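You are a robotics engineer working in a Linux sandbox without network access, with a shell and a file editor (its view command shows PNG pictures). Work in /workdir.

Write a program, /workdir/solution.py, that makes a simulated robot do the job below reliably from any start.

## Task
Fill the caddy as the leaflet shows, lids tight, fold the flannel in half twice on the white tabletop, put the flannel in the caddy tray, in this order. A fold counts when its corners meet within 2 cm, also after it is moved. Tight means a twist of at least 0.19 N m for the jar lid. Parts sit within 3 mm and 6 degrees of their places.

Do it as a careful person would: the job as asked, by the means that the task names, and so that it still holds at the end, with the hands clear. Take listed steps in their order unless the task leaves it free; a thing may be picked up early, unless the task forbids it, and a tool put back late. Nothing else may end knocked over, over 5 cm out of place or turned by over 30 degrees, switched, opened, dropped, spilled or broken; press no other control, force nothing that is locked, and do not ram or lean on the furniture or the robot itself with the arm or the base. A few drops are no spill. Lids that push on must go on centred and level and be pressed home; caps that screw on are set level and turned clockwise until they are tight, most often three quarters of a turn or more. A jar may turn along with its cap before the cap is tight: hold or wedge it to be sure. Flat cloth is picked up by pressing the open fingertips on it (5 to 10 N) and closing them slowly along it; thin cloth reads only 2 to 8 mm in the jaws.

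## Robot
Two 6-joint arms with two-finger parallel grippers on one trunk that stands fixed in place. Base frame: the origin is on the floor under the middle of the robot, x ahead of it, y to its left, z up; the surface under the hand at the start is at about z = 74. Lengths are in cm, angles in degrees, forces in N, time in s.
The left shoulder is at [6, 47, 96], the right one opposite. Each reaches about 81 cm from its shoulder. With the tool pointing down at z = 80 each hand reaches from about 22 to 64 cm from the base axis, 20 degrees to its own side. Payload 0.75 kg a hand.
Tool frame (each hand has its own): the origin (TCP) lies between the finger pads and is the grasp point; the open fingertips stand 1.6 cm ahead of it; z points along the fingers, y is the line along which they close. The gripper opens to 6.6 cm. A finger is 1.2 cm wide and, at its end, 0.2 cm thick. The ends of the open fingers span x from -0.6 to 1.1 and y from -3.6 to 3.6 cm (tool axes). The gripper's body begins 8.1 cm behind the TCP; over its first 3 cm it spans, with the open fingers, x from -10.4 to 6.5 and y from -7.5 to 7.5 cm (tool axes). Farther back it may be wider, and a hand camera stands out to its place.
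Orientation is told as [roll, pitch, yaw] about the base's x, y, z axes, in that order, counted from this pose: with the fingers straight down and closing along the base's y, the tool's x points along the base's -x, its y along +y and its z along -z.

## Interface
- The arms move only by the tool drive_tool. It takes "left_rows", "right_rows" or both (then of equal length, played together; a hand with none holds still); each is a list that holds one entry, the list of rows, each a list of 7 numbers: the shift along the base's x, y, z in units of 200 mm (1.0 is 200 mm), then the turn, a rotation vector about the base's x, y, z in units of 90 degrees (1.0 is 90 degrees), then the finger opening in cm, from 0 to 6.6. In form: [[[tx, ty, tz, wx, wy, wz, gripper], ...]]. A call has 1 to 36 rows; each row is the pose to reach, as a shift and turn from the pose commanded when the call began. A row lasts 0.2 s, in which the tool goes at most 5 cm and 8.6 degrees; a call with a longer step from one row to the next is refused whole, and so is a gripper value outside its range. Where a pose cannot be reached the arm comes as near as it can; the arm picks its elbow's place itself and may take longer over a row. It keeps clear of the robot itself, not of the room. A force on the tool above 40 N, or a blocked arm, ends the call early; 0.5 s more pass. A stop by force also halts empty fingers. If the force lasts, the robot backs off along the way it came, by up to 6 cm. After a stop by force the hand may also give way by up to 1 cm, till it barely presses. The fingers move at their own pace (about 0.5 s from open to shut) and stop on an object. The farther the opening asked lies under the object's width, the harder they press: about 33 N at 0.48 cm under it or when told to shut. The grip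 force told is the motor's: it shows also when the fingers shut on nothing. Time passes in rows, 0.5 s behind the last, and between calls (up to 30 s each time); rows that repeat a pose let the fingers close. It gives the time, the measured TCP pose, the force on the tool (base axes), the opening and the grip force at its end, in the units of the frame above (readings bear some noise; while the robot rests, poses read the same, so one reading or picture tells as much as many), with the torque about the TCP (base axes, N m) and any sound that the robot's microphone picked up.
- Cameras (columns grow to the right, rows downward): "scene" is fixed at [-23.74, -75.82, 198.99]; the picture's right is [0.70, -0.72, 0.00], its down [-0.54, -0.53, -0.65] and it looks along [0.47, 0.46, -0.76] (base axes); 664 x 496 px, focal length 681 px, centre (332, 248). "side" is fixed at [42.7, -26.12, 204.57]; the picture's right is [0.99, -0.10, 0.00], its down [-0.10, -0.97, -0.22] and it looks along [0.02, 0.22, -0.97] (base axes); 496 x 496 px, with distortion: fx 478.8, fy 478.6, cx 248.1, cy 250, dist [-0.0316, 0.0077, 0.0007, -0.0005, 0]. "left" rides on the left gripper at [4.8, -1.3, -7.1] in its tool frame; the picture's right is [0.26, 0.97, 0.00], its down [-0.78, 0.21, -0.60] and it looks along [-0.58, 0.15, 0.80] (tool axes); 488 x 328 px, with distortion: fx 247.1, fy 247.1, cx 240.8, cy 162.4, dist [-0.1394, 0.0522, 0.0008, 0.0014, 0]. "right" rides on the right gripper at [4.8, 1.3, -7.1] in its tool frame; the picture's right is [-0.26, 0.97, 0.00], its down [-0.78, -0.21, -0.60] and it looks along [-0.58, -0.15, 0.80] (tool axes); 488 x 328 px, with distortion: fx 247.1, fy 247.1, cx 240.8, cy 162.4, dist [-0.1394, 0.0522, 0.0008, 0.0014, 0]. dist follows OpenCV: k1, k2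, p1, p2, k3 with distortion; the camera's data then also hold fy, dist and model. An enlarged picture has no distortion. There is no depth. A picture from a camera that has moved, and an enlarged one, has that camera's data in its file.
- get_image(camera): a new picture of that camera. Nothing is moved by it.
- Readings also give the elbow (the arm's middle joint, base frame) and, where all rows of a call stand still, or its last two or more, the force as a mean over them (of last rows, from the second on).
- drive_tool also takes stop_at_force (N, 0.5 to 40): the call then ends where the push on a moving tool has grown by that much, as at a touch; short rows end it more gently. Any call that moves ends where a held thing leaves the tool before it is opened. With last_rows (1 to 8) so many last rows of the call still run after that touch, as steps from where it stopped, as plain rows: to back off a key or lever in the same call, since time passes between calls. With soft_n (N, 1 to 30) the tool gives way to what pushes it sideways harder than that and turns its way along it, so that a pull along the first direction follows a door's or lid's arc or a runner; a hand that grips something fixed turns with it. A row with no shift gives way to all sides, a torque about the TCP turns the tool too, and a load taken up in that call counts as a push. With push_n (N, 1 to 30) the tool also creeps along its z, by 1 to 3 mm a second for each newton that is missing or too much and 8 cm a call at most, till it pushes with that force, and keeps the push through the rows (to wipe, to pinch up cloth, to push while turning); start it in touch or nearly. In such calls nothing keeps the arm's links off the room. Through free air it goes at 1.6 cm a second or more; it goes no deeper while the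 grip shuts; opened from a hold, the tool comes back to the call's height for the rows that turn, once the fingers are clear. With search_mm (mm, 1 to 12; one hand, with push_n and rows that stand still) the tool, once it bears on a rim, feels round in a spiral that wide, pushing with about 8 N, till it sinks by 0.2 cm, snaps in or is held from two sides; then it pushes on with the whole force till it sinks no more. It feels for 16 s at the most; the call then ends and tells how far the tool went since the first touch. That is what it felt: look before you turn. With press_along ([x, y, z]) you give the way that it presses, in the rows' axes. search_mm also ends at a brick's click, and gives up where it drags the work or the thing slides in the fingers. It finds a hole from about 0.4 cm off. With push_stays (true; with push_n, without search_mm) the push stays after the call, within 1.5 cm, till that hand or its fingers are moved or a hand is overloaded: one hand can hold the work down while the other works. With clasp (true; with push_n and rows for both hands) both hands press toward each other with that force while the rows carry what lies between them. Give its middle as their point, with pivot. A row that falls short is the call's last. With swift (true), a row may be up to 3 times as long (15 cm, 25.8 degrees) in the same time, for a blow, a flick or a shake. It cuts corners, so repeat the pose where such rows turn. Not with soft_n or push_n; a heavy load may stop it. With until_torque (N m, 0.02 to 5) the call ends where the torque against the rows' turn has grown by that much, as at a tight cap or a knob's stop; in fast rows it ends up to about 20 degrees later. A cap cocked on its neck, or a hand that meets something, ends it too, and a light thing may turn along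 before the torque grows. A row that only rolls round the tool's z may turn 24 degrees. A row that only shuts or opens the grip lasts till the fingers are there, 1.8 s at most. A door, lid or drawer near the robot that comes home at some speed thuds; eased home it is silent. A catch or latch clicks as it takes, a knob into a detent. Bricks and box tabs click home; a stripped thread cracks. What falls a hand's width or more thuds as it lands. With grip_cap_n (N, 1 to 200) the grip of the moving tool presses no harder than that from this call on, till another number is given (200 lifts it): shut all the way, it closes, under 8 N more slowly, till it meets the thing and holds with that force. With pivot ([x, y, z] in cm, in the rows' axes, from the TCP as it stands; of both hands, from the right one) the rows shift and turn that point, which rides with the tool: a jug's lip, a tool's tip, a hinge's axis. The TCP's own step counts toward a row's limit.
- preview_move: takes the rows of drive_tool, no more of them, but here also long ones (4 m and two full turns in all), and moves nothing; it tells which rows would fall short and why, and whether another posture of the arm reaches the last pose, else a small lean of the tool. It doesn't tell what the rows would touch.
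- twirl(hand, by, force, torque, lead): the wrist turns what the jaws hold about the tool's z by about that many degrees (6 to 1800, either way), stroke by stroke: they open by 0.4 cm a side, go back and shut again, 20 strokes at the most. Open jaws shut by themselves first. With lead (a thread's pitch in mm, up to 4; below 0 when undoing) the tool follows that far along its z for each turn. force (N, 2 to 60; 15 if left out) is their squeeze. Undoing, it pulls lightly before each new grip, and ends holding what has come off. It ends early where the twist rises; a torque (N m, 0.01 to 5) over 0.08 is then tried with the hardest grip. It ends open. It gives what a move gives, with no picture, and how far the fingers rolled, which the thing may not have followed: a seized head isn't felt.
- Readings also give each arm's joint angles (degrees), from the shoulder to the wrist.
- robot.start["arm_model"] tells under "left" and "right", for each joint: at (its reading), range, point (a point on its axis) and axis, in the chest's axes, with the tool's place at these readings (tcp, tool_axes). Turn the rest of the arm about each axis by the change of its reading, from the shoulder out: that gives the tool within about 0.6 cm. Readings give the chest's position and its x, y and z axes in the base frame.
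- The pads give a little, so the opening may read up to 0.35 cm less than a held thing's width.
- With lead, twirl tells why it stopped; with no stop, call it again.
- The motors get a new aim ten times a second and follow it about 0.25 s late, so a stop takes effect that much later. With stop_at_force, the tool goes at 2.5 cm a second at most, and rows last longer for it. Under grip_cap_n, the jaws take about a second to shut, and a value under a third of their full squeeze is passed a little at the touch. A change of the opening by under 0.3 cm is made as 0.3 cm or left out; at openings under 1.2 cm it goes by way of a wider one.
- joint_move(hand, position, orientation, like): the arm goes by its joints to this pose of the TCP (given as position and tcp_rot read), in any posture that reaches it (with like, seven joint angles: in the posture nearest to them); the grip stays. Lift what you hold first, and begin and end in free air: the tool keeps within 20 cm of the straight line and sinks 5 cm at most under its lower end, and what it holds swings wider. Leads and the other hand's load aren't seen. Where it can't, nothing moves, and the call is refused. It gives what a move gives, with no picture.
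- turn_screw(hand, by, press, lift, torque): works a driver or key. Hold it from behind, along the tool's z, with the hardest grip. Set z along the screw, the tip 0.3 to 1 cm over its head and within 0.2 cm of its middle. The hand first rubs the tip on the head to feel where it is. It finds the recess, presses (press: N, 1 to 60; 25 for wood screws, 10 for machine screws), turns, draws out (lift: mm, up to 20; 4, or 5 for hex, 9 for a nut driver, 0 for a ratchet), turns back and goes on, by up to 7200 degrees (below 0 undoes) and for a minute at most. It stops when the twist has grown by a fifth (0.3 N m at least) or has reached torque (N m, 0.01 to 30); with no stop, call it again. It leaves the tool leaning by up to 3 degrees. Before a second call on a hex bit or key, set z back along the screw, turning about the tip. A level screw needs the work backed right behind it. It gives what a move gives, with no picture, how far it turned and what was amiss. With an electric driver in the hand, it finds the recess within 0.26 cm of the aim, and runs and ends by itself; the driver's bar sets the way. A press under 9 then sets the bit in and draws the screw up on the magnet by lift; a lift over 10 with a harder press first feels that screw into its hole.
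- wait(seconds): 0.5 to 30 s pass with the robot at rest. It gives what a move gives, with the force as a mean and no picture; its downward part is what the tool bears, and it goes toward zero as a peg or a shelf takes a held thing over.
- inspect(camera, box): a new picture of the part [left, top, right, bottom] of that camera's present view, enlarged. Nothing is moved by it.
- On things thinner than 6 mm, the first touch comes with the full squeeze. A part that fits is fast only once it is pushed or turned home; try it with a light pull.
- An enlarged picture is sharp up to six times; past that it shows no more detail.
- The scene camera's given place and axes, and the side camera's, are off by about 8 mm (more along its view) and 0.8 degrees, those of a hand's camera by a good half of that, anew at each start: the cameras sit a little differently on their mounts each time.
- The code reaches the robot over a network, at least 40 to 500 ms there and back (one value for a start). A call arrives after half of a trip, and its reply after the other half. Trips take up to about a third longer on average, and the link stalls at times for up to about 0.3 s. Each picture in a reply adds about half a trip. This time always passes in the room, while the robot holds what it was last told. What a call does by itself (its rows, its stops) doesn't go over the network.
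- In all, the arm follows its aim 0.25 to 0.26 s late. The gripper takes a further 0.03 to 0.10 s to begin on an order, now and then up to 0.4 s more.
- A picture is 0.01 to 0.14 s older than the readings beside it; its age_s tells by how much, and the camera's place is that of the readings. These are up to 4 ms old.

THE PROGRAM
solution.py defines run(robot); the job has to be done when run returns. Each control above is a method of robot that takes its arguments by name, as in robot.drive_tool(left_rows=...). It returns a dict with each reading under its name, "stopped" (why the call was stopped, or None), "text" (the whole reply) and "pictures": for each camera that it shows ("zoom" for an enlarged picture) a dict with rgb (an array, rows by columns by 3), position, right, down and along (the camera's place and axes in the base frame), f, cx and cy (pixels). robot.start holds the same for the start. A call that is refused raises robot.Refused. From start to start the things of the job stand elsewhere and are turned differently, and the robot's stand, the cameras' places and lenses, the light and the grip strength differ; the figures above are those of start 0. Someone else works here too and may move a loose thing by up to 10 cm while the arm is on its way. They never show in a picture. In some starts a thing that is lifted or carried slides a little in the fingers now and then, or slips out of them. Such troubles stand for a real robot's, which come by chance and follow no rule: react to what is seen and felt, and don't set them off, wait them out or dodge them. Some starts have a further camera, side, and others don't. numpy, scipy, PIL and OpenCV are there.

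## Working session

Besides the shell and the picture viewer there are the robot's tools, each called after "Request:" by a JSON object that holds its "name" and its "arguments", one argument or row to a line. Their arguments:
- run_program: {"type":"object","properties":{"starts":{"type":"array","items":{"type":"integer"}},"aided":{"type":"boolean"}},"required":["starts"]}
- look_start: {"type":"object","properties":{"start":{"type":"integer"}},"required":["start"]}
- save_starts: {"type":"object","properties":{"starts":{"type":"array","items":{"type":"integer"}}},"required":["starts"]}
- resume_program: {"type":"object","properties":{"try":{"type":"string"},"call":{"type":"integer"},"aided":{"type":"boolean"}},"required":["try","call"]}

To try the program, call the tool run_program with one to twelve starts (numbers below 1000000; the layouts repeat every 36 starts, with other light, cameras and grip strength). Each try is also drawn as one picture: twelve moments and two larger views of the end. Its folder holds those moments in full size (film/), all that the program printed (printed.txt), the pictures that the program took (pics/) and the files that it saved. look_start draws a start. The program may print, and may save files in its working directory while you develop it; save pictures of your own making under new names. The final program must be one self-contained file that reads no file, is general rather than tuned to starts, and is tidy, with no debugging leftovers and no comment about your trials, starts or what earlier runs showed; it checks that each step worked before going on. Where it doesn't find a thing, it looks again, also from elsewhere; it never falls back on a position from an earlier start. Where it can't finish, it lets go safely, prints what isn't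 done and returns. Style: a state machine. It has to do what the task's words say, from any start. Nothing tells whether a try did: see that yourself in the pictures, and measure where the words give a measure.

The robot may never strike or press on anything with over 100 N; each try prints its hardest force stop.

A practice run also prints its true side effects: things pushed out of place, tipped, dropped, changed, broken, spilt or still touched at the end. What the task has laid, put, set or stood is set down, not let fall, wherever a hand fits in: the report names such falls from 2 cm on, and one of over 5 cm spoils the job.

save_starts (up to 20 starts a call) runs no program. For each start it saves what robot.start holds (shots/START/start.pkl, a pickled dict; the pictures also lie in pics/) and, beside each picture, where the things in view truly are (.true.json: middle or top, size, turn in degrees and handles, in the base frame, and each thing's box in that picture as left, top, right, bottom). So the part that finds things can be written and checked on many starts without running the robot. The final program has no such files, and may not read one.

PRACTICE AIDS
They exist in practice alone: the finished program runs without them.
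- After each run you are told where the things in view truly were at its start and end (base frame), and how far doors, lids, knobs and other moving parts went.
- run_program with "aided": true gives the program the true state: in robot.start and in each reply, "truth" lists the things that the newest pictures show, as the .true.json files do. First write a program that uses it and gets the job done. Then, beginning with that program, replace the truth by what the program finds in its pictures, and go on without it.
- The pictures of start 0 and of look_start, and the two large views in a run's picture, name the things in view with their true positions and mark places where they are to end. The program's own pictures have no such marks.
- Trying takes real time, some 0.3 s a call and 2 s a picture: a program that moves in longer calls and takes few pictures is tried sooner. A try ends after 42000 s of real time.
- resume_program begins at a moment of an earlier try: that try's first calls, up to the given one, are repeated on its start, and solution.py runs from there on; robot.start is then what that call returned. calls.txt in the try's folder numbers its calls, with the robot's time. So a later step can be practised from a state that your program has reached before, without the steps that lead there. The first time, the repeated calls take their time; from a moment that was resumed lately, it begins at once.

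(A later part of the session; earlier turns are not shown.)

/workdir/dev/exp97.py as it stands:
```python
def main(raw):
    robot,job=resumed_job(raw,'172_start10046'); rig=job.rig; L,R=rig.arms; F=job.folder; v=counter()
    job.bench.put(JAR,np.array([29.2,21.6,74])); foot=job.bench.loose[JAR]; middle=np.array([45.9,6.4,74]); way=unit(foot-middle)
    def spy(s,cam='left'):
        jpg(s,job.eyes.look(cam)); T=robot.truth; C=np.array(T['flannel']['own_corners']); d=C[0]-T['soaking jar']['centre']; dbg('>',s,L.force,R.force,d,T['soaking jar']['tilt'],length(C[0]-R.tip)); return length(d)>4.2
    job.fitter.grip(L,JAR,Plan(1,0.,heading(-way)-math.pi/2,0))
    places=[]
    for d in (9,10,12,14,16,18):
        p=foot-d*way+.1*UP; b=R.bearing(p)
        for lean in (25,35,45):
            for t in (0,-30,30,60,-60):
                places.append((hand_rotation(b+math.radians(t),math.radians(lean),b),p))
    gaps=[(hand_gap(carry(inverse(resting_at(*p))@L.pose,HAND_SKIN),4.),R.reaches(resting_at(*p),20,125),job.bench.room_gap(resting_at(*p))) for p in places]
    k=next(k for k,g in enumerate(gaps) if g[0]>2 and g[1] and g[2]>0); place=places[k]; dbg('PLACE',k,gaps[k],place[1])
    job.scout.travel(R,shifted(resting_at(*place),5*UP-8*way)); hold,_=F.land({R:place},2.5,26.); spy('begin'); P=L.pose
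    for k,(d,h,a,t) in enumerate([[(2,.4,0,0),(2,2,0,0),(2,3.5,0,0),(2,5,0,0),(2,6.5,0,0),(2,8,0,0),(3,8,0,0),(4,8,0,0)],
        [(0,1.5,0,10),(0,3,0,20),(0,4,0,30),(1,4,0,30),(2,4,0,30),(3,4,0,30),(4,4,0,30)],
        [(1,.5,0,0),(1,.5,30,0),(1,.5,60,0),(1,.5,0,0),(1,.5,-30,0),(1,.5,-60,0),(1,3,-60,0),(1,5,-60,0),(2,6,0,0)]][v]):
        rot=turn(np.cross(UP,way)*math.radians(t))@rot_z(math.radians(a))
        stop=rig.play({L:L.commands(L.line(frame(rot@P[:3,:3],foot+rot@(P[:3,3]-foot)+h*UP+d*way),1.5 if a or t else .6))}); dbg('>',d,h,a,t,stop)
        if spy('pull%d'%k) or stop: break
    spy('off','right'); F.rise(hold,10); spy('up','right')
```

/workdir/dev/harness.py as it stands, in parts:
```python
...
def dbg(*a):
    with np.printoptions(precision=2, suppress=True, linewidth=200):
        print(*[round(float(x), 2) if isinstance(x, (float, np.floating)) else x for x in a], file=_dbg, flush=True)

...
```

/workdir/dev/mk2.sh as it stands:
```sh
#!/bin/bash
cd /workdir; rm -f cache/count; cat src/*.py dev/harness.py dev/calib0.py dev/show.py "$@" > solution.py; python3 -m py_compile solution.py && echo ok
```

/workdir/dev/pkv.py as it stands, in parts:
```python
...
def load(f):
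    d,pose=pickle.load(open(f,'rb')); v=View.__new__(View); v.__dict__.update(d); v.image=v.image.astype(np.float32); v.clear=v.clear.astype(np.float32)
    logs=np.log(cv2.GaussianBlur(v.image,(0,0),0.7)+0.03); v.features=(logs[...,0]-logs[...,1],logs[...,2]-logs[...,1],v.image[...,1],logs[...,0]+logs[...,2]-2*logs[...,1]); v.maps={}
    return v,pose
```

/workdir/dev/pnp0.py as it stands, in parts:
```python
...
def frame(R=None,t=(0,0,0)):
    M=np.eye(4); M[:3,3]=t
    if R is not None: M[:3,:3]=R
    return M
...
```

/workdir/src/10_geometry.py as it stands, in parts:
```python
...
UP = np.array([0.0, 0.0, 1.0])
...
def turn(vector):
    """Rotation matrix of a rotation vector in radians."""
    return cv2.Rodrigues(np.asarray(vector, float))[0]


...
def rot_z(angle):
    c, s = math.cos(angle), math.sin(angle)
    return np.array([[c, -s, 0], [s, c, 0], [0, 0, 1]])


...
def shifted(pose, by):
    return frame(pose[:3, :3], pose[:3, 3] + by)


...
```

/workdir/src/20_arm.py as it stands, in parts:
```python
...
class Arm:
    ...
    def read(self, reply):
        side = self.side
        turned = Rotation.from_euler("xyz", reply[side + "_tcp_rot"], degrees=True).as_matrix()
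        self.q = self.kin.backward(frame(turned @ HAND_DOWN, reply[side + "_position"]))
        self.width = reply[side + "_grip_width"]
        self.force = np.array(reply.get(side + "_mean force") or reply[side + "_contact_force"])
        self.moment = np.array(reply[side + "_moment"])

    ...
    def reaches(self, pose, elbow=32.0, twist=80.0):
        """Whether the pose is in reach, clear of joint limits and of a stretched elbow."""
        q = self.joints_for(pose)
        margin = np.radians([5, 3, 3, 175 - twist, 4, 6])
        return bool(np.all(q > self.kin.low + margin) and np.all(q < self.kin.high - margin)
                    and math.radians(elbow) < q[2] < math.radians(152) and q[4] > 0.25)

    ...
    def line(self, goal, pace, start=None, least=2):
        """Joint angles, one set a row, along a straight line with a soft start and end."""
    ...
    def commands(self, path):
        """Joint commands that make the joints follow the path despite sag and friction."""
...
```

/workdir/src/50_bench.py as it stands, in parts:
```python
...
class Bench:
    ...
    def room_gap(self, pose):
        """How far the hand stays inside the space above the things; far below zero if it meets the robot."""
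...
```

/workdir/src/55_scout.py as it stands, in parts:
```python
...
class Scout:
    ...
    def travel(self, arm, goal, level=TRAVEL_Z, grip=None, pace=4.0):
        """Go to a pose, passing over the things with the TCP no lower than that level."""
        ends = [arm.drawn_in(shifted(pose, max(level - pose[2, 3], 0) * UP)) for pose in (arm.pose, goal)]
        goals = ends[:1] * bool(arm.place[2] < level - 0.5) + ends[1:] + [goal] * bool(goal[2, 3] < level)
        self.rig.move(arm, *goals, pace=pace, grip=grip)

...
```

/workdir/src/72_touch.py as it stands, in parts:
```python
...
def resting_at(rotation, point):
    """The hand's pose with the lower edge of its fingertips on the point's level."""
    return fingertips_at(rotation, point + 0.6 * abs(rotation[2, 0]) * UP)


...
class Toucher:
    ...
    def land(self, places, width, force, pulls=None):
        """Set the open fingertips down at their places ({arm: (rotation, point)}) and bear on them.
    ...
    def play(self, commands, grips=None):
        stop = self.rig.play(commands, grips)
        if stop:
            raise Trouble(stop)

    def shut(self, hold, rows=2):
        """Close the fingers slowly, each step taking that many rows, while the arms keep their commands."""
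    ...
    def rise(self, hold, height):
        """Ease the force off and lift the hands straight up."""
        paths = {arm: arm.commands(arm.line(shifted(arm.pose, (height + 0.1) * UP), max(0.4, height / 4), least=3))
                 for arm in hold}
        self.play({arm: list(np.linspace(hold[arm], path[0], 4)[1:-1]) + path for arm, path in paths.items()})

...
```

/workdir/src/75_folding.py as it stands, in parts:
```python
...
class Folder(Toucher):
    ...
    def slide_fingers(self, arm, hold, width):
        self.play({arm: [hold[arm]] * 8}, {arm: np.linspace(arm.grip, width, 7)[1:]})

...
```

```bash
cd /workdir && cat runs/18[34]_start10046/debug.txt | cut -c1-220
```

```text
pick left jar [ 1.    0.   -2.31  0.  ] fit [-0.03 -0.01  0.04] 0.62 113
gripped 5.06 0.03 [-0.02  0.04 -0.01]
PLACE 61 (np.float64(2.0985341048475146), True, np.float64(13.357011178899677)) [41.03 10.83 74.1 ]
> begin [ 1.6 -1.7 -3.7] [-1.4 -3.3 20.4] [ 0.3 -2.4 -2.4] 0 14.23
> 2 0.4 0 0 None
> pull0 [ 8.  -7.9 -5.1] [ -6.6 -10.   20.8] [ 0.3 -2.4 -2.4] 0 16.03
> 2 2 0 0 None
> pull1 [ 0.7 -1.1 -8.2] [-5.6 -9.6 21.2] [ 0.3 -2.4 -2.4] 0 16.27
> 2 3.5 0 0 None
> pull2 [ 0.8 -1.5 -8.3] [-5.9 -8.2 20.2] [ 0.2 -2.4 -2.3] 1 16.42
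> 2 5 0 0 None
> pull3 [ 2.6 -4.  -7.4] [-4.9 -6.1 21.5] [ 0.2 -2.4 -2.4] 0 16.66
> 2 6.5 0 0 None
> pull4 [ 3.9 -3.  -9.2] [-4.7 -7.5 21.5] [ 0.3 -2.4 -2.4] 1 16.92
> 2 8 0 0 None
> pull5 [ 4.8 -4.1 -9.8] [-4.6 -5.5 21.2] [ 0.3 -2.4 -2.3] 1 17.14
> 3 8 0 0 None
> pull6 [ 11.3 -12.1  -7. ] [-6.  -3.9 20.2] [ 0.4 -2.3 -2.5] 3 17.24
> 4 8 0 0 None
> pull7 [ 11.9 -11.2  -6.5] [-5.4 -2.5 19.7] [ 0.8 -2.1 -2.6] 12 17.27
> off [ 11.9 -11.2  -6.5] [-5.4 -2.5 19.7] [ 0.8 -2.1 -2.6] 12 17.26
> up [ 5.1 -5.5 -4.3] [ 0.5  0.9 -5.5] [ 0.7 -2.1 -2.6] 12 16.59
pick left jar [ 1.    0.   -2.31  0.  ] fit [-0.04 -0.01  0.08] 0.61 110
gripped 5.06 0.09 [ 0.   -0.02 -0.  ]
PLACE 61 (np.float64(2.083044879819859), True, np.float64(13.357011178899677)) [41.03 10.83 74.1 ]
> begin [ 1.7 -0.6 -2.9] [ -7.3 -13.7  22.2] [ 0.2 -2.3 -2.4] 1 14.27
> 0 1.5 0 10 None
> pull0 [ 6.6 -6.2 -5.6] [ -7.6 -11.4  22.2] [ 0.5 -2.6 -2. ] 11 14.23
> 0 3 0 20 None
> pull1 [ 5.4 -6.1 -5.7] [ -5.9 -11.   22.8] [ 0.8 -2.9 -1.6] 21 14.59
> 0 4 0 30 None
> pull2 [ 4.9 -5.5 -2.9] [-5.5 -7.3 22.6] [ 1.  -3.1 -1.1] 30 15.27
> 1 4 0 30 None
> pull3 [ 6.9 -7.9 -2.7] [-3.1 -5.9 21.3] [ 1.  -3.1 -1.1] 30 16.12
> 2 4 0 30 None
> pull4 [ 8.2 -9.3 -3.6] [-3.5 -6.3 21.9] [ 1.  -3.1 -1.1] 30 16.9
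> 3 4 0 30 None
> pull5 [  8.8 -10.9  -4.6] [-3.7 -5.  20.7] [ 1.1 -3.1 -1.1] 30 17.3
> 4 4 0 30 a hand is out of reach
> pull6 [  8.5 -10.9  -3.2] [-3.5 -4.2 20.8] [ 1.2 -3.1 -1.1] 30 17.33
> off [  8.5 -10.9  -3.2] [-3.5 -4.2 20.8] [ 1.2 -3.1 -1.1] 30 17.26
> up [ 4.4 -5.8 -1.3] [ 0.4  0.  -4.6] [ 1.1 -3.1 -1.1] 30 18.23
```

```bash
cd /workdir && python3 - <<'Q'
s=open('dev/exp97.py').read()
i=s.index("    job.scout.travel(R")
s=s[:i]+'''    job.scout.travel(R,shifted(resting_at(*place),5*UP-8*way))
    if v==0: hold,_=F.land({R:place},2.5,26.)
    else:
        hold,_=F.land({R:place},3.,8.); F.shut(hold); dbg('PINCH',R.width)
    spy('begin'); P=L.pose
    for k,(d,h,a,t) in enumerate([
        [(2,.5,0,0),(2.5,.5,30,0),(2.5,.5,60,0),(1.5,.5,100,0),(0,.5,140,0),(2,.5,0,0),(1,.5,-30,0),(0,.5,-60,0),(-1,.5,-90,0)],
        [(2,.5,20,0),(3,.5,40,0),(4,.5,40,0),(5,.5,40,0),(6,.5,40,0),(7,.5,40,0),(8,.5,40,0)]][v]):
        rot=turn(np.cross(UP,way)*math.radians(t))@rot_z(math.radians(a))
        G=frame(rot@P[:3,:3],foot+rot@(P[:3,3]-foot)+h*UP+d*way)
        if not L.reaches(G,10,170) or job.bench.room_gap(G)<-8: dbg('skip',a); continue
        stop=rig.play({L:L.commands(L.line(G,1.5 if a or t else .6))}); dbg('>',d,h,a,t,stop)
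        if spy('pull%d'%k) or stop: break
    spy('off','right')
    if v: F.slide_fingers(R,hold,4.5)
    F.rise(hold,10); spy('up','right')
'''
open('dev/exp97.py','w').write(s)
Q
dev/mk2.sh dev/rs.py dev/exp97.py
```

```text
ok
```

Request:
{"name": "resume_program", "arguments": {
  "try": "172_start10046",
  "call": 52,
  "aided": true
}}

```text
start 10046: the program ran to its end; ended at 157 s after 37 calls; force stops 0; side effects: soak jar is still touched; picture: runs/185_start10046/film.png
truly, at the start (base frame, cm): caddy middle [49.0, -27.3, 75.5], turned -7.0 degrees; soaking jar middle [29.2, 21.6, 76.8], turned -34.0 degrees; ring sieve middle [51.7, 45.2, 76.3], turned 97.0 degrees; silver wash bottle middle [38.8, 37.7, 78.5], turned 160.0 degrees; eye loupe middle [31.7, 42.3, 76.2], turned -136.0 degrees; ring brush middle [40.4, 31.8, 78.5], turned -93.0 degrees; jar lid middle [54.3, 36.7, 74.7], turned -100.0 degrees; bottle cap middle [44.9, 23.0, 75.0], turned 52.0 degrees; flannel middle [45.9, 6.4, 74.2], its own corners [[29.5, 19.3, 74.4], [32.6, -9.2, 74.2], [62.1, -6.4, 74.1], [59.3, 22.1, 74.1]], 97% lying open; white tabletop top [56.2, 7.5, 74.0], turned -90.0 degrees; caddy tray top [49.6, -22.8, 74.8], turned -7.0 degrees
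truly, at the end (base frame, cm): caddy middle [49.0, -27.3, 75.5], turned -7.0 degrees; soaking jar middle [29.2, 20.7, 77.5], turned -100.0 degrees; ring sieve middle [51.7, 45.2, 76.3], turned 97.0 degrees; silver wash bottle middle [38.8, 37.7, 78.5], turned 160.0 degrees; eye loupe middle [31.7, 42.3, 76.2], turned -136.0 degrees; ring brush middle [40.4, 31.8, 78.5], turned -93.0 degrees; jar lid middle [54.3, 36.7, 74.7], turned -100.0 degrees; bottle cap middle [44.8, 23.7, 75.0], turned 51.0 degrees; flannel middle [43.8, 7.8, 74.2], its own corners [[27.0, 20.3, 75.1], [31.4, -8.5, 74.2], [61.0, -4.7, 74.1], [55.6, 24.5, 74.1]], 97% lying open; white tabletop top [56.2, 7.5, 74.0], turned -90.0 degrees; caddy tray top [49.6, -22.8, 74.8], turned -7.0 degrees; leaflet middle [75.7, -15.6, 87.3], turned -90.0 degrees
```

Request:
{"name": "resume_program", "arguments": {
  "try": "172_start10046",
  "call": 52,
  "aided": true
}}

```text
start 10046: the program ran to its end; ended at 149 s after 32 calls; force stops 0; side effects: soak jar is still touched; picture: runs/186_start10046/film.png
truly, at the start (base frame, cm): caddy middle [49.0, -27.3, 75.5], turned -7.0 degrees; soaking jar middle [29.2, 21.6, 76.8], turned -34.0 degrees; ring sieve middle [51.7, 45.2, 76.3], turned 97.0 degrees; silver wash bottle middle [38.8, 37.7, 78.5], turned 160.0 degrees; eye loupe middle [31.7, 42.3, 76.2], turned -136.0 degrees; ring brush middle [40.4, 31.8, 78.5], turned -93.0 degrees; jar lid middle [54.3, 36.7, 74.7], turned -100.0 degrees; bottle cap middle [44.9, 23.0, 75.0], turned 52.0 degrees; flannel middle [45.9, 6.4, 74.2], its own corners [[29.5, 19.3, 74.4], [32.6, -9.2, 74.2], [62.1, -6.4, 74.1], [59.3, 22.1, 74.1]], 97% lying open; white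 tabletop top [56.2, 7.5, 74.0], turned -90.0 degrees; caddy tray top [49.6, -22.8, 74.8], turned -7.0 degrees
truly, at the end (base frame, cm): caddy middle [49.0, -27.3, 75.5], turned -7.0 degrees; soaking jar middle [25.4, 24.6, 77.8], turned 4.0 degrees; ring sieve middle [51.7, 45.2, 76.3], turned 97.0 degrees; silver wash bottle middle [38.8, 37.7, 78.5], turned 160.0 degrees; eye loupe middle [31.7, 42.3, 76.2], turned -136.0 degrees; ring brush middle [40.4, 31.8, 78.5], turned -93.0 degrees; jar lid middle [54.3, 36.7, 74.7], turned -100.0 degrees; bottle cap middle [44.6, 24.0, 75.0], turned 53.0 degrees; flannel middle [43.0, 8.5, 74.2], its own corners [[27.1, 22.7, 75.6], [29.6, -6.7, 74.2], [59.4, -5.1, 74.1], [55.7, 24.4, 74.1]], 96% lying open; white tabletop top [56.2, 7.5, 74.0], turned -90.0 degrees; caddy tray top [49.6, -22.8, 74.8], turned -7.0 degrees; leaflet middle [75.7, -15.6, 87.3], turned -90.0 degrees
```

```bash
cd /workdir && cat runs/18[56]_start10046/debug.txt | cut -c1-220
```

```text
pick left jar [ 1.    0.   -2.31  0.  ] fit [-0.05 -0.03  0.07] 0.62 113
gripped 5.04 0.06 [-0.01 -0.11 -0.01]
PLACE 61 (np.float64(2.1044364937770403), True, np.float64(13.357011178899677)) [41.03 10.83 74.1 ]
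> begin [ 1.5 -1.1 -3.2] [ 6.1  8.  18.8] [ 0.1 -2.3 -2.4] 1 14.26
> 2 0.5 0 0 None
> pull0 [ 6.2 -7.2 -5.2] [ 4.1  6.9 18.7] [ 0.2 -2.3 -2.4] 1 15.81
> 2.5 0.5 30 0 None
> pull1 [ 6.5 -7.4 -5.6] [ 4.   6.8 18.6] [ 1.3 -1.9 -2.4] 1 15.68
> 2.5 0.5 60 0 None
> pull2 [ 6.7 -6.8 -6.5] [ 2.7  7.5 18.5] [ 2.2 -0.9 -2.4] 1 15.75
> 1.5 0.5 100 0 None
> pull3 [-3.4  4.6  1.5] [ 3.8  6.9 18.8] [ 2.6  0.4 -2. ] 13 15.58
> 0 0.5 140 0 None
> pull4 [-4.1  4.6  0.9] [ 3.9  6.  18.4] [ 2.   1.9 -1.9] 16 15.69
> 2 0.5 0 0 None
> pull5 [ 5.5 -5.8 -6.8] [ 1.   3.4 18.7] [-1.1 -2.6 -1.8] 16 16.54
> 1 0.5 -30 0 None
> pull6 [-0.2  1.8  1.8] [ 0.9  4.  20.3] [-1.8 -1.5 -2.3] 3 16.67
> 0 0.5 -60 0 None
> pull7 [-1.5  3.3  0.2] [ 1.6  2.7 18.4] [-2.1 -0.4 -2.4] 3 16.76
skip -90
> off [-1.5  3.3  0.2] [ 1.6  2.7 18.4] [-2.1 -0.4 -2.4] 3 16.73
> up [-1.2  2.3  1. ] [ 0.4  0.9 -5.4] [-2.2 -0.4 -2.4] 3 19.86
pick left jar [ 1.    0.   -2.31  0.  ] fit [-0.05 -0.03  0.07] 0.62 113
gripped 5.04 0.06 [-0.01 -0.11 -0.01]
PLACE 61 (np.float64(2.0879400155534107), True, np.float64(13.357011178899677)) [41.03 10.83 74.1 ]
PINCH 0.0
> begin [ 1.44 -1.69 -3.04] [1.72 1.68 8.62] [ 0.2 -2.3 -2.4] 1 14.42
> 2 0.5 20 0 None
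> pull0 [ 5.9 -6.6 -5.3] [ -7.  -10.1   7.9] [ 1.  -2.1 -2.4] 1 15.71
> 3 0.5 40 0 None
> pull1 [ 5.1 -5.6 -5.6] [-6.1 -9.6  7.6] [ 1.7 -1.5 -2.4] 1 16.37
> 4 0.5 40 0 None
> pull2 [ 7.  -7.9 -5.5] [-5.6 -8.2  7.7] [ 1.8 -1.6 -2.3] 1 17.16
> 5 0.5 40 0 None
> pull3 [ 7.5 -7.6 -3.9] [-5.7 -8.7  8.6] [ 1.8 -1.6 -2.3] 2 17.61
> 6 0.5 40 0 None
> pull4 [ 6.7 -7.9 -6. ] [-5.1 -7.9  8.3] [ 1.8 -1.6 -2.4] 2 17.93
skip 40
skip 40
> off [ 6.7 -7.9 -6. ] [-5.1 -7.9  8.3] [ 1.8 -1.6 -2.4] 2 17.89
> up [ 4.2 -4.3 -4.5] [ 0.5  0.8 -5.5] [ 1.7 -1.9 -2.2] 8 19.25
```

```bash
cd /workdir && python3 - <<'Q'
import pickle
f=open('runs/182_start10046/log.pkl','rb')
try:
    while True:
        k,name,a,e=pickle.load(f)
        if name=='drive_tool' and k>10: print(k,list(a),e['t'],e['left_position'],e['right_position'],e['right_contact_force'],e['left_contact_force'],e.get('stopped'))
except EOFError: pass
Q
```

```text
11 ['right_rows'] 121.5 [29.23, 20.71, 78.53] [40.65, 9.36, 76.46] [-4.3, -7.6, 3.5] [2.2, -2.5, 0.6] None
12 ['right_rows'] 122.7 [29.24, 20.7, 78.55] [40.69, 9.34, 76.03] [-0.3, 0.8, 3.8] [1.1, -2.1, -1.1] None
13 ['right_rows'] 124.0 [29.25, 20.69, 78.59] [40.76, 9.38, 76.02] [-1.7, -1.3, 3.9] [0.8, -1.5, -0.2] None
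14 ['right_rows'] 125.2 [29.26, 20.68, 78.6] [40.77, 9.38, 76.02] [-2.0, -1.8, 2.4] [1.5, -1.2, -2.7] None
15 ['right_rows'] 127.1 [29.27, 20.67, 78.62] [41.06, 9.49, 76.03] [1.7, 3.2, 8.7] [2.1, -0.8, -3.3] None
16 ['right_rows'] 128.7 [29.28, 20.66, 78.64] [41.06, 9.35, 76.02] [-1.4, -3.6, 19.5] [1.6, -1.1, -3.2] None
18 ['left_rows'] 130.7 [28.08, 21.76, 79.11] [41.03, 9.31, 76.03] [-4.8, -6.1, 19.5] [6.3, -7.2, -5.2] None
20 ['left_rows'] 132.1 [27.52, 22.27, 79.33] [41.01, 9.33, 76.01] [-4.5, -5.7, 20.0] [7.9, -7.9, -5.2] None
22 ['left_rows'] 133.8 [26.92, 22.65, 79.38] [40.91, 9.39, 76.01] [-3.9, -3.6, 20.7] [10.4, -10.5, -5.1] None
24 ['left_rows'] 135.6 [26.23, 22.92, 79.5] [40.58, 9.56, 76.02] [-3.6, -3.9, 20.7] [10.2, -11.1, -4.9] None
26 ['left_rows'] 137.6 [25.61, 23.4, 79.55] [40.1, 9.85, 76.02] [-5.2, -3.0, 21.0] [11.9, -11.1, -4.7] None
28 ['left_rows'] 139.7 [24.85, 23.97, 79.65] [39.48, 10.22, 76.0] [-5.1, -2.1, 20.6] [11.3, -11.7, -6.9] None
30 ['left_rows'] 141.7 [24.12, 24.45, 79.64] [38.93, 10.56, 75.99] [-5.8, -0.2, 19.0] [12.4, -11.6, -4.8] None
32 ['left_rows'] 143.5 [23.74, 24.35, 79.96] [38.81, 10.61, 76.0] [-6.1, -0.4, 20.1] [13.0, -12.8, -4.2] None
34 ['left_rows'] 145.9 [22.86, 28.51, 85.54] [38.61, 10.73, 76.02] [-6.6, 1.0, 19.7] [2.8, -4.4, -4.5] None
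36 ['right_rows'] 148.4 [22.88, 28.52, 85.57] [39.11, 10.34, 85.97] [1.1, 1.2, -4.7] [2.3, -2.6, -4.8] None
```

```bash
cd /workdir && cat src/70_outline.py src/62_fitting.py
```

```text
# ---------------------------------------------------------------- the flannel's outline

SHEET = 29.7
NEAR, RIGHT, FAR, LEFT = range(4)


class Outline:
    """The flannel seen from above: its near left, near right, far right and far left corner.

    Once it is folded, the side that counts as near is the one with the last fold.
    """

    def __init__(self, corners):
        self.corners = corners
        self.middle = at_height(corners.mean(0), TABLE_Z)
        self.forward = unit(corners[2] + corners[3] - corners[0] - corners[1])
        self.pose = frame(rot_z(heading(self.forward)), self.middle)
        self.sides = length(corners - np.roll(corners, -1, axis=0))
        self.depth, self.width = self.sides[[RIGHT, LEFT]].mean(), self.sides[[NEAR, FAR]].mean()

    @staticmethod
    def placed(x, y, yaw, depth, width):
        corners = [(a * depth / 2, b * width / 2, 0.2) for a, b in ((-1, 1), (-1, -1), (1, -1), (1, 1))]
        return Outline(carry(table_pose(x, y, yaw), corners))

    @property
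    def folds(self):
        return int(self.depth < 0.72 * SHEET) + int(self.width < 0.72 * SHEET)

    @property
    def even(self):
        """Whether the sides are as long as they are when the corners of each fold meet."""
        return self.folds == 0 or all(-2.8 < side - SHEET / 2 < 2.0 for side in np.sort(self.sides)[:2 * self.folds])

    @property
    def border(self):
        return np.linspace(self.corners, np.roll(self.corners, -1, axis=0), 12).reshape(-1, 3)

    def inward(self, side):
        return np.cross(UP, unit(self.corners[(side + 1) % 4] - self.corners[side]))

    def spot(self, side, inset):
        """The point that far inward of a side's middle."""
        middle = (self.corners[side] + self.corners[(side + 1) % 4]) / 2
        return at_height(middle, TABLE_Z) + inset * self.inward(side)

    def lies_as(self, other, shift=1.5, turning=4.0):
        return length(self.middle - other.middle) < shift and angle_between(self.forward, other.forward) < turning


def cloth_border(view, z):
    """Points on the flannel's border, as far as the picture shows it, taken to lie at height z."""
    mask = ((view.material("purple") > 0.5) & (view.clear > 0)).astype(np.uint8)
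    mask = cv2.morphologyEx(mask, cv2.MORPH_OPEN, np.ones((3, 3), np.uint8))
    contours = cv2.findContours(mask, cv2.RETR_EXTERNAL, cv2.CHAIN_APPROX_NONE)[0]
    contours = [c[:, 0].astype(float) for c in contours if cv2.contourArea(c) > 0.002 * mask.size]
    if not contours:
        return np.zeros((0, 3))
    uv = np.vstack(contours)
    normals = np.vstack([unit(np.roll(c, -4, axis=0) - np.roll(c, 4, axis=0))[:, ::-1] * [-1, 1] for c in contours])
    offsets = np.arange(-5.0, 5.1, 0.5)
    line = uv[:, None] + offsets[:, None] * normals[:, None]
    tint = sample(view.image[..., 2] - view.image[..., 1], line)
    inside, outside = tint[:, :3].mean(1), tint[:, -3:].mean(1)
    share = np.clip((tint - outside[:, None]) / np.maximum(inside - outside, 1e-3)[:, None], 0, 1)
    uv = uv + (0.5 * share.sum(1) - 5.25)[:, None] * normals
    good = (sample(view.clear, line).min(1) > 0.99) & (inside - outside > 0.05)
    points = view.on_level(uv[good], z)
    return points[(length(points - view.eye) < 2.6 * (view.eye[2] - z)) & (points[:, 0] < 74.0)]


def box_around(points, forward):
    """The smallest rectangle around the points: near left, near right, far right and far left corner."""
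    box = cv2.boxPoints(cv2.minAreaRect(points[:, :2].astype(np.float32))).astype(float)
    box = np.column_stack([box, np.full(4, points[0, 2])])
    turns = [wrap(heading(corner - box.mean(0)) - heading(forward)) for corner in box]
    box = box[np.argsort(turns)]
    return min((np.roll(box, k, axis=0) for k in range(4)), key=lambda c: -unit(c[2] + c[3] - c[0] - c[1]) @ forward)


def fit_sides(corners, points, reaches=(2.0, 0.8, 0.4)):
    """Move each side of a quadrilateral onto the points near it.

    Returns the new corners and, for each side, the share of its length that is seen in place.
    """
    for reach in reaches:
        lines, seen = [], []
        for a, b in zip(corners, np.roll(corners, -1, axis=0)):
            out = np.cross(unit(b - a), UP)
            part, off = (points - a) @ (b - a) / length(b - a) ** 2, (points - a) @ out
            near = (np.abs(part - 0.5) < 0.47) & (np.abs(off) < reach)
            terms, ends = np.column_stack([1 - part, part])[near], np.zeros(2)
            for _ in range(4):
                weighted = terms.T / (1 + ((off[near] - terms @ ends) / (reach / 3)) ** 2)
                ends = np.linalg.solve(weighted @ terms + [[0.21, -0.2], [-0.2, 0.21]], weighted @ off[near])
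            lines.append(np.cross([*(a + ends[0] * out)[:2], 1.0], [*(b + ends[1] * out)[:2], 1.0]))
            seen.append(len(set((part[near] * 16).astype(int))) / 16)
        meets = np.cross(np.roll(lines, 1, axis=0), lines)
        corners = np.column_stack([meets[:, :2] / meets[:, 2:], corners[:, 2]])
    return corners, np.array(seen)
class Fitter(Handler):
    """Seats the parts in the caddy, with the right hand."""

    TIGHT = 0.19
    ROLL = 24.0
    idle_twist = None
    NUDGES = 0.13 * np.array([(0, 0), (0, 0), (-1, 0), (1, 0), (0, 1), (0, -1), (-1, -1), (1, 1), (-1, 1), (1, -1)])

    def approach(self, arm, part, plan):
        """Carry the part over its seat, wherever the caddy now stands; returns the plan that suits."""
        confirmed = False
        for _ in range(4):
            seat = self.bench.seat(part)
            self.bring(arm, at_height(seat, TABLE_Z + 13.0 + 2.0 * (part is CAP)), plan)
            view = self.look_past(arm, part)
            if self.scout.caddy_view(view, self.eyes.caddy) or self.scout.caddy_unmoved(view) or confirmed:
                return plan
            self.scout.find_caddy(lambda: self.look_past(arm, part), 45)
            confirmed = length(self.bench.seat(part) - seat) < 1.0
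            score, yaw = self.best_yaw(arm, part, self.bench.seat(part), plan.lean, self.around_seat(part))
            if score < 0:
                raise Trouble(f"the {part.name}'s seat cannot be reached with this grip")
            plan = plan._replace(place_yaw=yaw)
        raise Trouble("the caddy is not where it was")

    def refit_caddy(self, view, part):
        """The caddy's pose as a close picture shows it around the part's seat."""
        self.bench.hide_parts(view)
        about = frame(None, self.bench.seat(part))
        fit = fit_model([view], caddy_edges, lambda v: about @ nudge(v) @ inverse(about) @ self.eyes.caddy,
                        [0.2, 0.2, 0.12, 0.3, 0.3, 0.3], (8, 6, 4, 3, 2))
        dbg('low', fit.values, fit.spread, fit.support, fit.count)  #dbg
        show('caddy', view, None, fit.pose)  #dbg
        if fit.support < 0.5:
            raise Trouble("the caddy is not where it was")
        return fit.pose

    def dips(self, arm, part, at_rim):
        """Whether the part goes on down from that pose; it is tried lightly first, lest it swing in the fingers."""
        self.rig.move(arm, shifted(at_rim, 0.9 * UP), pace=1.2)
        free = max(arm.force[2], 2.0)
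        miss = self.rig.settle(arm, shifted(at_rim, 0.4 * UP), self.held[2, 3])
        if part in (BRUSH, LOUPE):
            above = self.rig.press(arm, shifted(at_rim, -0.45 * UP), 0.0, 0.3)
            dbg('touch', part.name, miss, above, arm.place - at_rim[:3, 3], arm.force, free)  #dbg
            if above > 0.12 and arm.force[2] > free + 5.0:
                return False
        above = self.rig.press(arm, shifted(at_rim, -0.8 * UP), 0.0, 0.35)
        dbg('enter', part.name, miss, above, arm.place - at_rim[:3, 3], arm.force)  #dbg
        return above < (0.62 if part is LID else 0.3) and length(arm.place[:2] - at_rim[:2, 3]) < 0.4

    def enter(self, arm, part, plan):
        """Lower the part past the rim of its seat; returns the hand's pose for the seated part."""
        rig, rim, swung = self.rig, HOSTS.get(part, (None, CADDY_TOP - HOLE_FLOOR))[1], 0.0
        for nudged in self.NUDGES:
            rig.move(arm, self.hand_for(self.bench.seat(part) + (rim + 2.2) * UP, plan), pace=2.0)
            seat = carry(self.refit_caddy(self.look_past(arm, part), part), SEATS[part])
            goal = self.hand_for(seat + rot_z(plan.place_yaw)[:, :2] @ (self.aims[part] + nudged), plan)
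            if self.dips(arm, part, shifted(goal, rim * UP)):
                return goal
            # A part that lands on one side of the rim leans toward the other, and takes the hand with it.
            # That is where a hole lies, whereas a neck lies the other way.
            drawn, angle = (arm.place - goal[:3, 3]) @ toward(plan.place_yaw), self.back_off(arm, part)
            drawn += math.radians(angle) * part.pivot
            self.aims[part][0] += (-0.13 if part in (LID, CAP) else 0.13) * np.sign(drawn) * (abs(drawn) > 0.25)
            swung += angle
            if abs(swung) > 4.0:
                raise Trouble(f"the {part.name} has swung in the fingers")
        raise Trouble(f"the {part.name} does not go into its seat")

    def insert(self, arm, part, plan):
        """Take the held part to its seat and leave it there, a lid or cap tight."""
        goal = self.enter(arm, part, self.approach(arm, part, plan))
        if part is LID:
            self.catch_thread(arm, goal)
        else:
            if part is SIEVE:
                # The fingers have room to open in the jar's mouth only while their tips are just inside it.
                clear = self.bench.seat(part)[2] + part.hold + 0.6 - carry(goal, TIP)[2]
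                above = self.rig.press(arm, shifted(goal, max(clear, 0.3) * UP), 0.0, 0.7)
            else:
                above = self.ground(arm, goal, 12.0 if part is CAP else 4.0, 0.7)
            dbg('down', above, 0, arm.place - goal[:3, 3], arm.force)  #dbg
            if above > (0.6 if part is SIEVE else 0.9) or length(arm.place[:2] - goal[:2, 3]) > 0.6:
                self.back_off(arm, part)
                raise Trouble(f"the {part.name} is stuck on its way down")
        top = carry(goal, self.held[:3, 3]) + part.top * UP
        self.bench.seated.append(part)
        self.on_top = frame(goal[:3, :3], top - goal[:3, :3] @ TIP)
        self.let_go(arm, part, 0.22 if part is SIEVE else 0.6)

    def bear(self, arm, pose, push, wanted, roll=0.0, outward=0.0):
        """Bear down in line with the pose, rolling the wrist; returns the push that comes nearer the wanted force."""
        q = arm.joints_for(frame(pose[:3, :3], at_height(pose[:3, 3], arm.place[2])))
        command = np.append(arm.pressing(q + arm.slack(q)[0], push, outward)[:5], arm.q[5])
        stop = self.rig.play({arm: [command + step * np.eye(6)[5] for step in np.radians(np.linspace(0, roll, 4)[1:])]})
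        dbg('bear', push, roll, 'tau', -arm.moment @ arm.pose[:3, 2], arm.force, arm.place - pose[:3, 3], (stop or '')[:40], spin(self.rig.robot))  #dbg
        if stop:
            raise Trouble(stop)
        return float(np.clip(push + 0.5 * (wanted - arm.force[2]), wanted, 1.7 * wanted + 4.0))

    def catch_thread(self, arm, seated):
        push = 22.0
        for _ in range(min(6, int((165 - math.degrees(arm.q[5])) / self.ROLL))):
            push = self.bear(arm, seated, push, 15.0, self.ROLL)

    def turn_lid(self, steps, wedge=0.0):
        """A clockwise stroke with the fingertips bearing on the lid, sideways by wedge; returns the twists felt."""
        rig, arm, push, outward, twists = self.rig, self.rig.right, 38.0, 0.0, []
        away = toward(arm.bearing(self.on_top[:3, 3]))
        begin = arm.pose_at(np.append(arm.joints_for(shifted(self.on_top, -0.015 * wedge * away))[:5], math.radians(-160)))
        self.scout.travel(arm, shifted(begin, 1.5 * UP), begin[2, 3] + 1.5, grip=4.1)
        rig.settle(arm, shifted(begin, 1.0 * UP), TIP[2], 0.08, 3)
        rig.press(arm, begin, 10.0)
        for _ in range(steps):
            push = self.bear(arm, begin, push, 29.0, self.ROLL, outward)
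            outward = np.clip(outward + 0.5 * (wedge + arm.force @ away), 0.7 * wedge, 2.0 * wedge)
            twists.append(-arm.moment @ arm.pose[:3, 2])
        rig.move(arm, shifted(arm.pose, 1.2 * UP), pace=1.0)
        return twists

    def tighten_lid(self):
        """Screw the lid down. The fingers' push holds the jar, and in the end wedges it against the side of its hole.

        The twist counts from what the wrist feels while the lid still runs freely.
        """
        for stroke in range(4):
            twists = self.turn_lid(13)
            if self.idle_twist is None:
                self.idle_twist = np.median(twists[:8])
            if stroke and np.mean(twists[-3:]) - self.idle_twist > self.TIGHT / 3:
                break
        else:
            raise Trouble("the lid does not get tight")
        best = 0.0
        for wedge in (9.0, 10.0, 11.0):
            best = max(best, np.mean(self.turn_lid(8, wedge)[-4:]) - self.idle_twist)
            dbg('WEDGE', wedge, np.mean(twists[-3:]) - self.idle_twist, best)  #dbg
            if best > 1.3 * self.TIGHT:
                break
        if best < self.TIGHT:
            print(f"the lid is as tight as the fingers get it, yet its twist reads only {best:.2f} N m")

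    def press_cap(self):
        """Press the cap home with the shut fingertips."""
        rig, arm = self.rig, self.rig.right
        self.scout.travel(arm, shifted(self.on_top, 1.5 * UP), self.on_top[2, 3] + 1.5, grip=0.0, pace=1.5)
        rig.settle(arm, shifted(self.on_top, 0.8 * UP), TIP[2], 0.1, 3)
        rig.press(arm, shifted(self.on_top, -0.2 * UP), 12.0)
        push = 28.0
        for _ in range(8):
            push = self.bear(arm, self.on_top, push, 35.0)
            if arm.force[2] > 31.0:
                return rig.move(arm, shifted(self.on_top, 3.0 * UP), pace=1.0)
        raise Trouble("the cap could not be pressed firmly")

    def shows_seated(self, view, part):
        seat = carry(self.refit_caddy(copy.deepcopy(view), part), SEATS[part])
        hidden = 3.4 if part is SIEVE else CADDY_TOP - SEATS[part][2]
        fit = max((fit_model([view], lambda *seen: part.edges(*seen, hidden),
                             lambda v: frame(None, seat) @ nudge([*v, 0.0]), [0.3, 0.3, 0.4, 2.0, 2.0], reaches)
                   for reaches in ((10, 6, 4, 3, 2), (4, 3, 2))), key=merit)
        show('done', view, part, fit.pose)  #dbg
        off = fit.pose[:3, 3] - seat
        dbg('seated', part.name, off, fit.values[3:], fit.spread, fit.support, fit.count)  #dbg
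        return (fit.support > 0.3 and length(off[:2]) < 0.4 and length(fit.values[3:]) < 5.0
                and off[2] < (0.25 if part in (LID, CAP) else 0.45))

    def is_seated(self, part):
        """Look whether the part sits where it belongs: from just above it and, in doubt, from other sides."""
        arm, high = self.rig.right, at_height(self.on_top[:3, 3], Scout.TRAVEL_Z)
        others = [frame(rot_z(angle) @ self.on_top[:3, :3], high) for angle in np.radians([-50, 50, 100, -100])]
        for pose in [shifted(self.on_top, 2.7 * UP)] + [pose for pose in others
                                                        if arm.reaches(pose, 20) and self.bench.room_gap(pose) > 0]:
            self.scout.travel(arm, pose, pose[2, 3], Arm.OPEN)
            if self.shows_seated(self.eyes.look(arm.side), part):
                return True
        return False
```

```bash
cd /workdir && cat src/37_parts.py src/55_scout.py
```

```text
# ---------------------------------------------------------------- the loose parts

class Part:
    """A round part, described from the middle of its foot upward.

    Each entry of the profile is a radius, a height and the material of the
    surface up to the next entry (None where its look varies). The fingertips
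    hold it at the height hold, where the jaws read width; between them it can
    swing about the height pivot.
    """

    def __init__(self, name, colour, hold, width, *profile):
        self.name, self.colour, self.hold, self.width = name, colour, hold, width
        self.radii, self.heights = np.array([entry[:2] for entry in profile], float).T
        self.heights += 1e-3 * np.arange(len(profile))
        self.materials = np.array([entry[2] or "?" for entry in profile[:-1]] + [""])
        self.radius, self.top = self.radii.max(), self.heights.max()
        self.pivot = self.heights[np.isclose(2 * self.radii, width)].max()
        levels = np.linspace(0, len(profile) - 1, 4 * len(profile) - 3)
        rings = {(round(np.interp(k, range(len(profile)), self.radii), 1),
                  round(2 * np.interp(k, range(len(profile)), self.heights)) / 2) for k in levels}
        self.skin = np.vstack([with_height(circle(round(5 * r) + 4) * r, min(z, self.top)) for r, z in sorted(rings)])
        self.outline = np.vstack([with_height(circle(10) * 1.06 * r, z)
                                  for r, z in zip(self.radii, self.heights) if r > 0.5])

    def first_hit(self, eye, points):
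        """For rays from the eye: where they meet the part (1 is at the point), and what material."""
        rise, way = np.diff(self.heights), (points - eye)[:, None]
        slope = np.diff(self.radii) / rise
        r0, r1 = self.radii[:-1] + slope * (eye[2] - self.heights[:-1]), slope * way[..., 2]
        a, b = (way[..., :2] ** 2).sum(-1) - r1 ** 2, way[..., :2] @ eye[:2] - r0 * r1
        square = b * b - a * (eye[:2] @ eye[:2] - r0 ** 2)
        far = (np.multiply.outer([-1, 1], np.sqrt(np.maximum(square, 0))) - b) / np.where(a == 0, 1e-9, a)
        share = (eye[2] + far * way[..., 2] - self.heights[:-1]) / rise
        far = np.where((square >= 0) & (share >= 0) & (share <= 1), far, np.inf).min(0)
        return far.min(1), self.materials[np.where(np.isfinite(far.min(1)), far.argmin(1), -1)]

    def contours(self, eye):
        """Points, with their tangents, on the profile's circles and on the outlines of its walls."""
        points, along = [], []
        for k, (r, z) in enumerate(zip(self.radii, self.heights)):
            if r > 0.2:
                ring = circle(round(16 * r) + 16)
                points.append(with_height(ring * r, z))
                along.append(np.cross(UP, with_height(ring, 0.0)))
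            if k and abs(z - self.heights[k - 1]) > 0.4:
                slope = (r - self.radii[k - 1]) / (z - self.heights[k - 1])
                cosine = (r + slope * (eye[2] - z)) / max(length(eye[:2]), 1e-6)
                for side in (-1, 1) if abs(cosine) < 1 else ():
                    out = toward(heading(eye) + side * math.acos(cosine))
                    ends = out * self.radii[k - 1:k + 1, None] + UP * self.heights[k - 1:k + 1, None]
                    line = np.linspace(*ends, round(3 * length(ends[1] - ends[0])) + 3)[1:-1]
                    points.append(line)
                    along.append(np.tile(unit(ends[1] - ends[0]), (len(line), 1)))
        return np.vstack(points), np.vstack(along)

    def edges(self, view, pose, lowest=0.0):
        """The part's edges, from that height up, that this camera can see."""
        eye = carry(inverse(pose), view.eye)
        points, along = self.contours(eye)
        across, distance = unit(np.cross(along, points - eye)), length(points - eye)
        pixel = across * (distance / view.focal[0])[:, None]
        (inner, outer), further = ([self.first_hit(eye, points + side * step * pixel)[1] for side in (-1, 1)]
                                   for step in (0.2, 1.2))
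        keep = (((self.first_hit(eye, points)[0] - 1) * distance > -0.1) & (inner != outer)
                & (inner == further[0]) & (outer == further[1]) & (inner != "?") & (outer != "?")
                & (points[:, 2] >= lowest))
        swap = inner == ""
        return Edges(points[keep], along[keep], np.where(swap[:, None], -across, across)[keep],
                     np.where(swap, outer, inner)[keep], np.where(swap, inner, outer)[keep])


JAR = Part("jar", "shade", 2.8, 5.2,
           (0, 0, "grey"), (2.52, 0, "grey"), (2.6, 0.1, "grey"), (2.6, 4.35, "white"), (2.42, 4.6, "grey"),
           (2.42, 5.6, "white"), (2.17, 5.6, "grey"), (2.17, 0.3, "grey"), (0, 0.3, None))
SIEVE = Part("sieve", "red", 3.8, 1.36,
             (0, 0, "red"), (1.85, 0, "red"), (1.93, 1.4, "red"), (1.8, 1.47, "red"), (0.3, 0.3, "red"),
             (0.3, 3.45, "red"), (0.68, 3.45, "red"), (0.68, 4.6, "red"), (0.58, 4.7, "red"), (0, 4.7, None))
LID = Part("lid", "deep teal", 0.35, 5.6,
           (0, 0, "teal"), (2.8, 0, "teal"), (2.8, 1.4, "teal"), (2.7, 1.5, "teal"), (0, 1.5, None))
BOTTLE = Part("bottle", "deep blue", 4.6, 3.2,
              (0, 0, "blue"), (1.5, 0, "blue"), (1.6, 0.12, "blue"), (1.6, 2.9, None), (1.6, 5.9, "blue"),
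              (1.6, 6.9, "blue"), (1.48, 7.25, "blue"), (1.15, 7.55, "blue"), (0.8, 7.6, "light"),
              (0.8, 8.3, "light"), (0.3, 8.3, "light"), (0.24, 9.0, "light"), (0, 9.0, None))
CAP = Part("cap", "deep yellow", 0.45, 2.2,
           (0, 0, "yellow"), (1.1, 0, "yellow"), (1.1, 1.78, "yellow"), (0.98, 1.9, "yellow"), (0, 1.9, None))
LOUPE = Part("loupe", "black", 3.2, 4.1,
             (0, 0, "slate"), (1.5, 0, "slate"), (1.5, 1.75, None), (1.5, 2.25, "slate"), (1.52, 2.4, "slate"),
             (2.05, 4.3, "slate"), (2.0, 4.4, "slate"), (1.85, 4.4, None), (0, 1.0, None))
BRUSH = Part("brush", "lit beech", 3.4, 1.6,
             (0, 0, "beech"), (0.7, 0, "beech"), (0.8, 0.15, "beech"), (0.8, 5.4, "beech"), (0.68, 5.85, None),
             (0.66, 7.15, "black"), (0.82, 9.0, "black"), (0, 9.1, None))
PARTS = (JAR, SIEVE, LID, BOTTLE, CAP, LOUPE, BRUSH)


def colour_blobs(view, part):
    """Places of patches that have the part's colour and about its size; stout cores first, then the largest."""
    mask = (view.material(part.colour) * view.clear > 0.5).astype(np.uint8)
    span = max(3, round(0.8 * part.radius * view.focal[0] / max(view.eye[2] - TABLE_Z, 10.0)))
    whole, found = part.radius * (2 * part.top + math.pi * part.radius), []
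    for patches in (cv2.morphologyEx(mask, cv2.MORPH_OPEN, cv2.getStructuringElement(cv2.MORPH_ELLIPSE, (span, span))),
                    cv2.morphologyEx(mask, cv2.MORPH_CLOSE, np.ones((3, 3), np.uint8))):
        _, _, stats, middles = cv2.connectedComponentsWithStats(patches)
        places = view.on_level(middles[1:], TABLE_Z + part.top / 2)
        areas = stats[1:, cv2.CC_STAT_AREA] * (length(places - view.eye) / view.focal[0]) ** 2
        found += [places[k] for k in np.argsort(-areas) if 0.02 * whole < areas[k] < 2.5 * whole
                  and all(length(places[k] - other) > 0.5 for other in found)]
    return found


def fit_standing(view, part, place, doubt, height_doubt=0.12):
    """Fit the upright part near a place that is off by up to doubt cm."""
    pose = frame(None, place)
    reach = view.focal[0] * doubt / length(place + part.top / 2 * UP - view.eye)
    if reach > 8:
        middle = place + part.top / 2 * UP
        shift = best_shift(view, pose, part.edges(view, pose), reach)
        pose = shifted(pose, view.on_level(view.project(middle) + shift, middle[2]) - middle)
    reaches = [r for r in (12, 8, 5) if r < reach / 2] + [4, 3, 2]
    return fit_model([view], part.edges, lambda v: shifted(pose, v), [1.0, 1.0, height_doubt], reaches)


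def convinces(fit, part, expected=False):
    """Whether enough of the part's edges were found; shadows easily pass for the white jar's."""
    return fit.support > (0.27 if expected else 0.58 if part is JAR else 0.42) and fit.count >= (60 if part is JAR else 15)


def merit(fit):
    return fit.support * fit.count ** 0.5
# ---------------------------------------------------------------- looking for things

class Scout:
    """Moves the cameras about to calibrate the arms and to find caddy and parts."""

    TRAVEL_Z = TABLE_Z + 14.5

    def __init__(self, rig, eyes, bench):
        self.rig, self.eyes, self.bench = rig, eyes, bench

    def travel(self, arm, goal, level=TRAVEL_Z, grip=None, pace=4.0):
        """Go to a pose, passing over the things with the TCP no lower than that level."""
        ends = [arm.drawn_in(shifted(pose, max(level - pose[2, 3], 0) * UP)) for pose in (arm.pose, goal)]
        goals = ends[:1] * bool(arm.place[2] < level - 0.5) + ends[1:] + [goal] * bool(goal[2, 3] < level)
        self.rig.move(arm, *goals, pace=pace, grip=grip)

    def park(self, arm):
        """Take a hand out of the other one's way."""
        place = np.array([30.0, 42.0, 102.0] if arm is self.rig.left else [28.0, -50.0, 102.0])
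        if length(arm.place - place) > 3 and arm.place[1] * np.sign(place[1]) < 32:
            self.travel(arm, frame(hand_rotation(arm.bearing(place)), place), pace=4.5)

    def hover(self, arm, x, y, height):
        """Bring the camera as near above a point of the table as the arm gets; False if it cannot."""
        yaw = math.radians(-15 if arm is self.rig.left else 15)
        target = np.array([x, y, TABLE_Z])
        for lean in np.radians([0, 10, 20, 30, 40]):
            pose = aim_camera(arm, hand_rotation(yaw, lean, arm.bearing(target)), target, height + 8.0, 0.36)
            if arm.reaches(pose, 36) and self.bench.room_gap(pose) > 0:
                if abs(y) < 25 or y * arm.kin.shoulder[1] < 0:
                    self.park(self.rig.other(arm))
                self.travel(arm, pose, pace=4.5)
                return True
        return False

    def overlook(self, arm, x, y, height=28.0):
        return self.eyes.look(arm.side) if self.hover(arm, x, y, height) else None

    def update(self, view, best):
        """Enter the parts that the picture shows better than best ({part: merit}) tells."""
        for part in PARTS:
            fit = None if part in self.bench.seated else self.bench.detect(view, part)
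            if fit and merit(fit) > best.get(part, 0):
                best[part] = merit(fit)
                self.bench.put(part, fit.pose[:3, 3])

    def survey(self, wanted=PARTS):
        """Look over the table until the wanted parts are found, and chart it anew."""
        left, right = self.rig.arms
        self.bench.sharpness[:] = 0
        best = {}
        lookouts = [(right, 27, -5), (right, 42, -5), (left, 27, 18), (left, 30, 42), (left, 41, 36), (left, 53, 33),
                    (left, 50, 50), (left, 36, 54), (left, 24, 34), (left, 48, 18), (left, 60, 42), (right, 28, -25),
                    (right, 54, -15)]
        for count, (arm, x, y) in enumerate(lookouts):
            if count >= 6 and all(part in best for part in wanted):
                break
            view = self.overlook(arm, x, y)
            if view:
                self.bench.chart(view)
                self.update(view, best)
                dbg('survey', arm.side, x, y, {p.name: round(m, 1) for p, m in best.items()})  #dbg
        missing = [part.name for part in wanted if part not in best]
        if missing:
            raise Trouble("not found: " + ", ".join(missing))

    def locate(self, arm, part):
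        """Look from above where the part was last seen; failing that, everywhere."""
        best = {}
        view = self.overlook(arm, *self.bench.loose[part][:2], 20.0) if part in self.bench.loose else None
        if view:
            self.update(view, best)
        if part not in best:
            self.survey([part])

    def caddy_view(self, view, guess, least=35):
        """Take the caddy's stand from a picture, if that many of its edges pin it down near the guess."""
        last, self.eyes.caddy = self.eyes.caddy, guess
        self.bench.hide_parts(view)
        fit = sight_caddy(view, guess, 4.0)
        dbg('caddy_view', fit.support, fit.count, table_values(fit.pose), fit.spread[[0, 1, 5]])  #dbg
        seen = (fit.support > 0.6 and fit.count > least and fit.spread[:2].max() < 0.6
                and angle_between(fit.pose[:3, 2], UP) < 7)
        self.eyes.caddy = table_pose(*table_values(fit.pose)) if seen else last
        return seen

    def caddy_unmoved(self, view):
        self.bench.hide_parts(view)
        fit = sight_caddy(view, self.eyes.caddy, 1.0)
        dbg('unmoved', fit.support, fit.count, fit.pose[:3, 3] - self.eyes.caddy[:3, 3])  #dbg
        return fit.support > 0.7 and fit.count > 12 and length(fit.pose[:2, 3] - self.eyes.caddy[:2, 3]) < 2.0

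    def find_caddy(self, look=None, least=90, aside=0.0):
        """Search for the caddy anywhere on the right hand's side of the table, aiming that far to its right."""
        arm, last = self.rig.right, self.eyes.caddy
        near = [] if last is None else [tuple(last[:2, 3])]
        for x, y in near + [(42, -28), (50, -22), (36, -36), (52, -36), (34, -18)]:
            if self.hover(arm, x, y - aside, 32.0):
                view = look() if look else self.eyes.look(arm.side)
                if self.caddy_view(view, search_caddy(view, last), least):
                    return
        raise Trouble("the caddy is not in sight")

    def calibrate(self):
        """Show the caddy to each hand's camera from many sides, and fit the arms to the pictures."""
        self.eyes.sightings = []
        self.find_caddy()
        for arm in (self.rig.right, self.rig.left):
            self.park(self.rig.other(arm))
            for pose in calibration_poses(arm, self.eyes.caddy, 8):
                self.rig.move(arm, pose, pace=4.5)
                radius, doubt = (26.0, 9.0) if self.eyes.count(arm) < 2 else (21.0, 5.0)
                view = self.eyes.look(arm.side, carry(self.eyes.caddy, 2 * UP), radius)
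                self.eyes.note(arm, arm.q.copy(), view, doubt)
            self.eyes.reconcile()
            if self.eyes.count(arm) < 6 or self.eyes.count(self.rig.right) < 6:
                raise Trouble("the pictures of the caddy do not agree")
```

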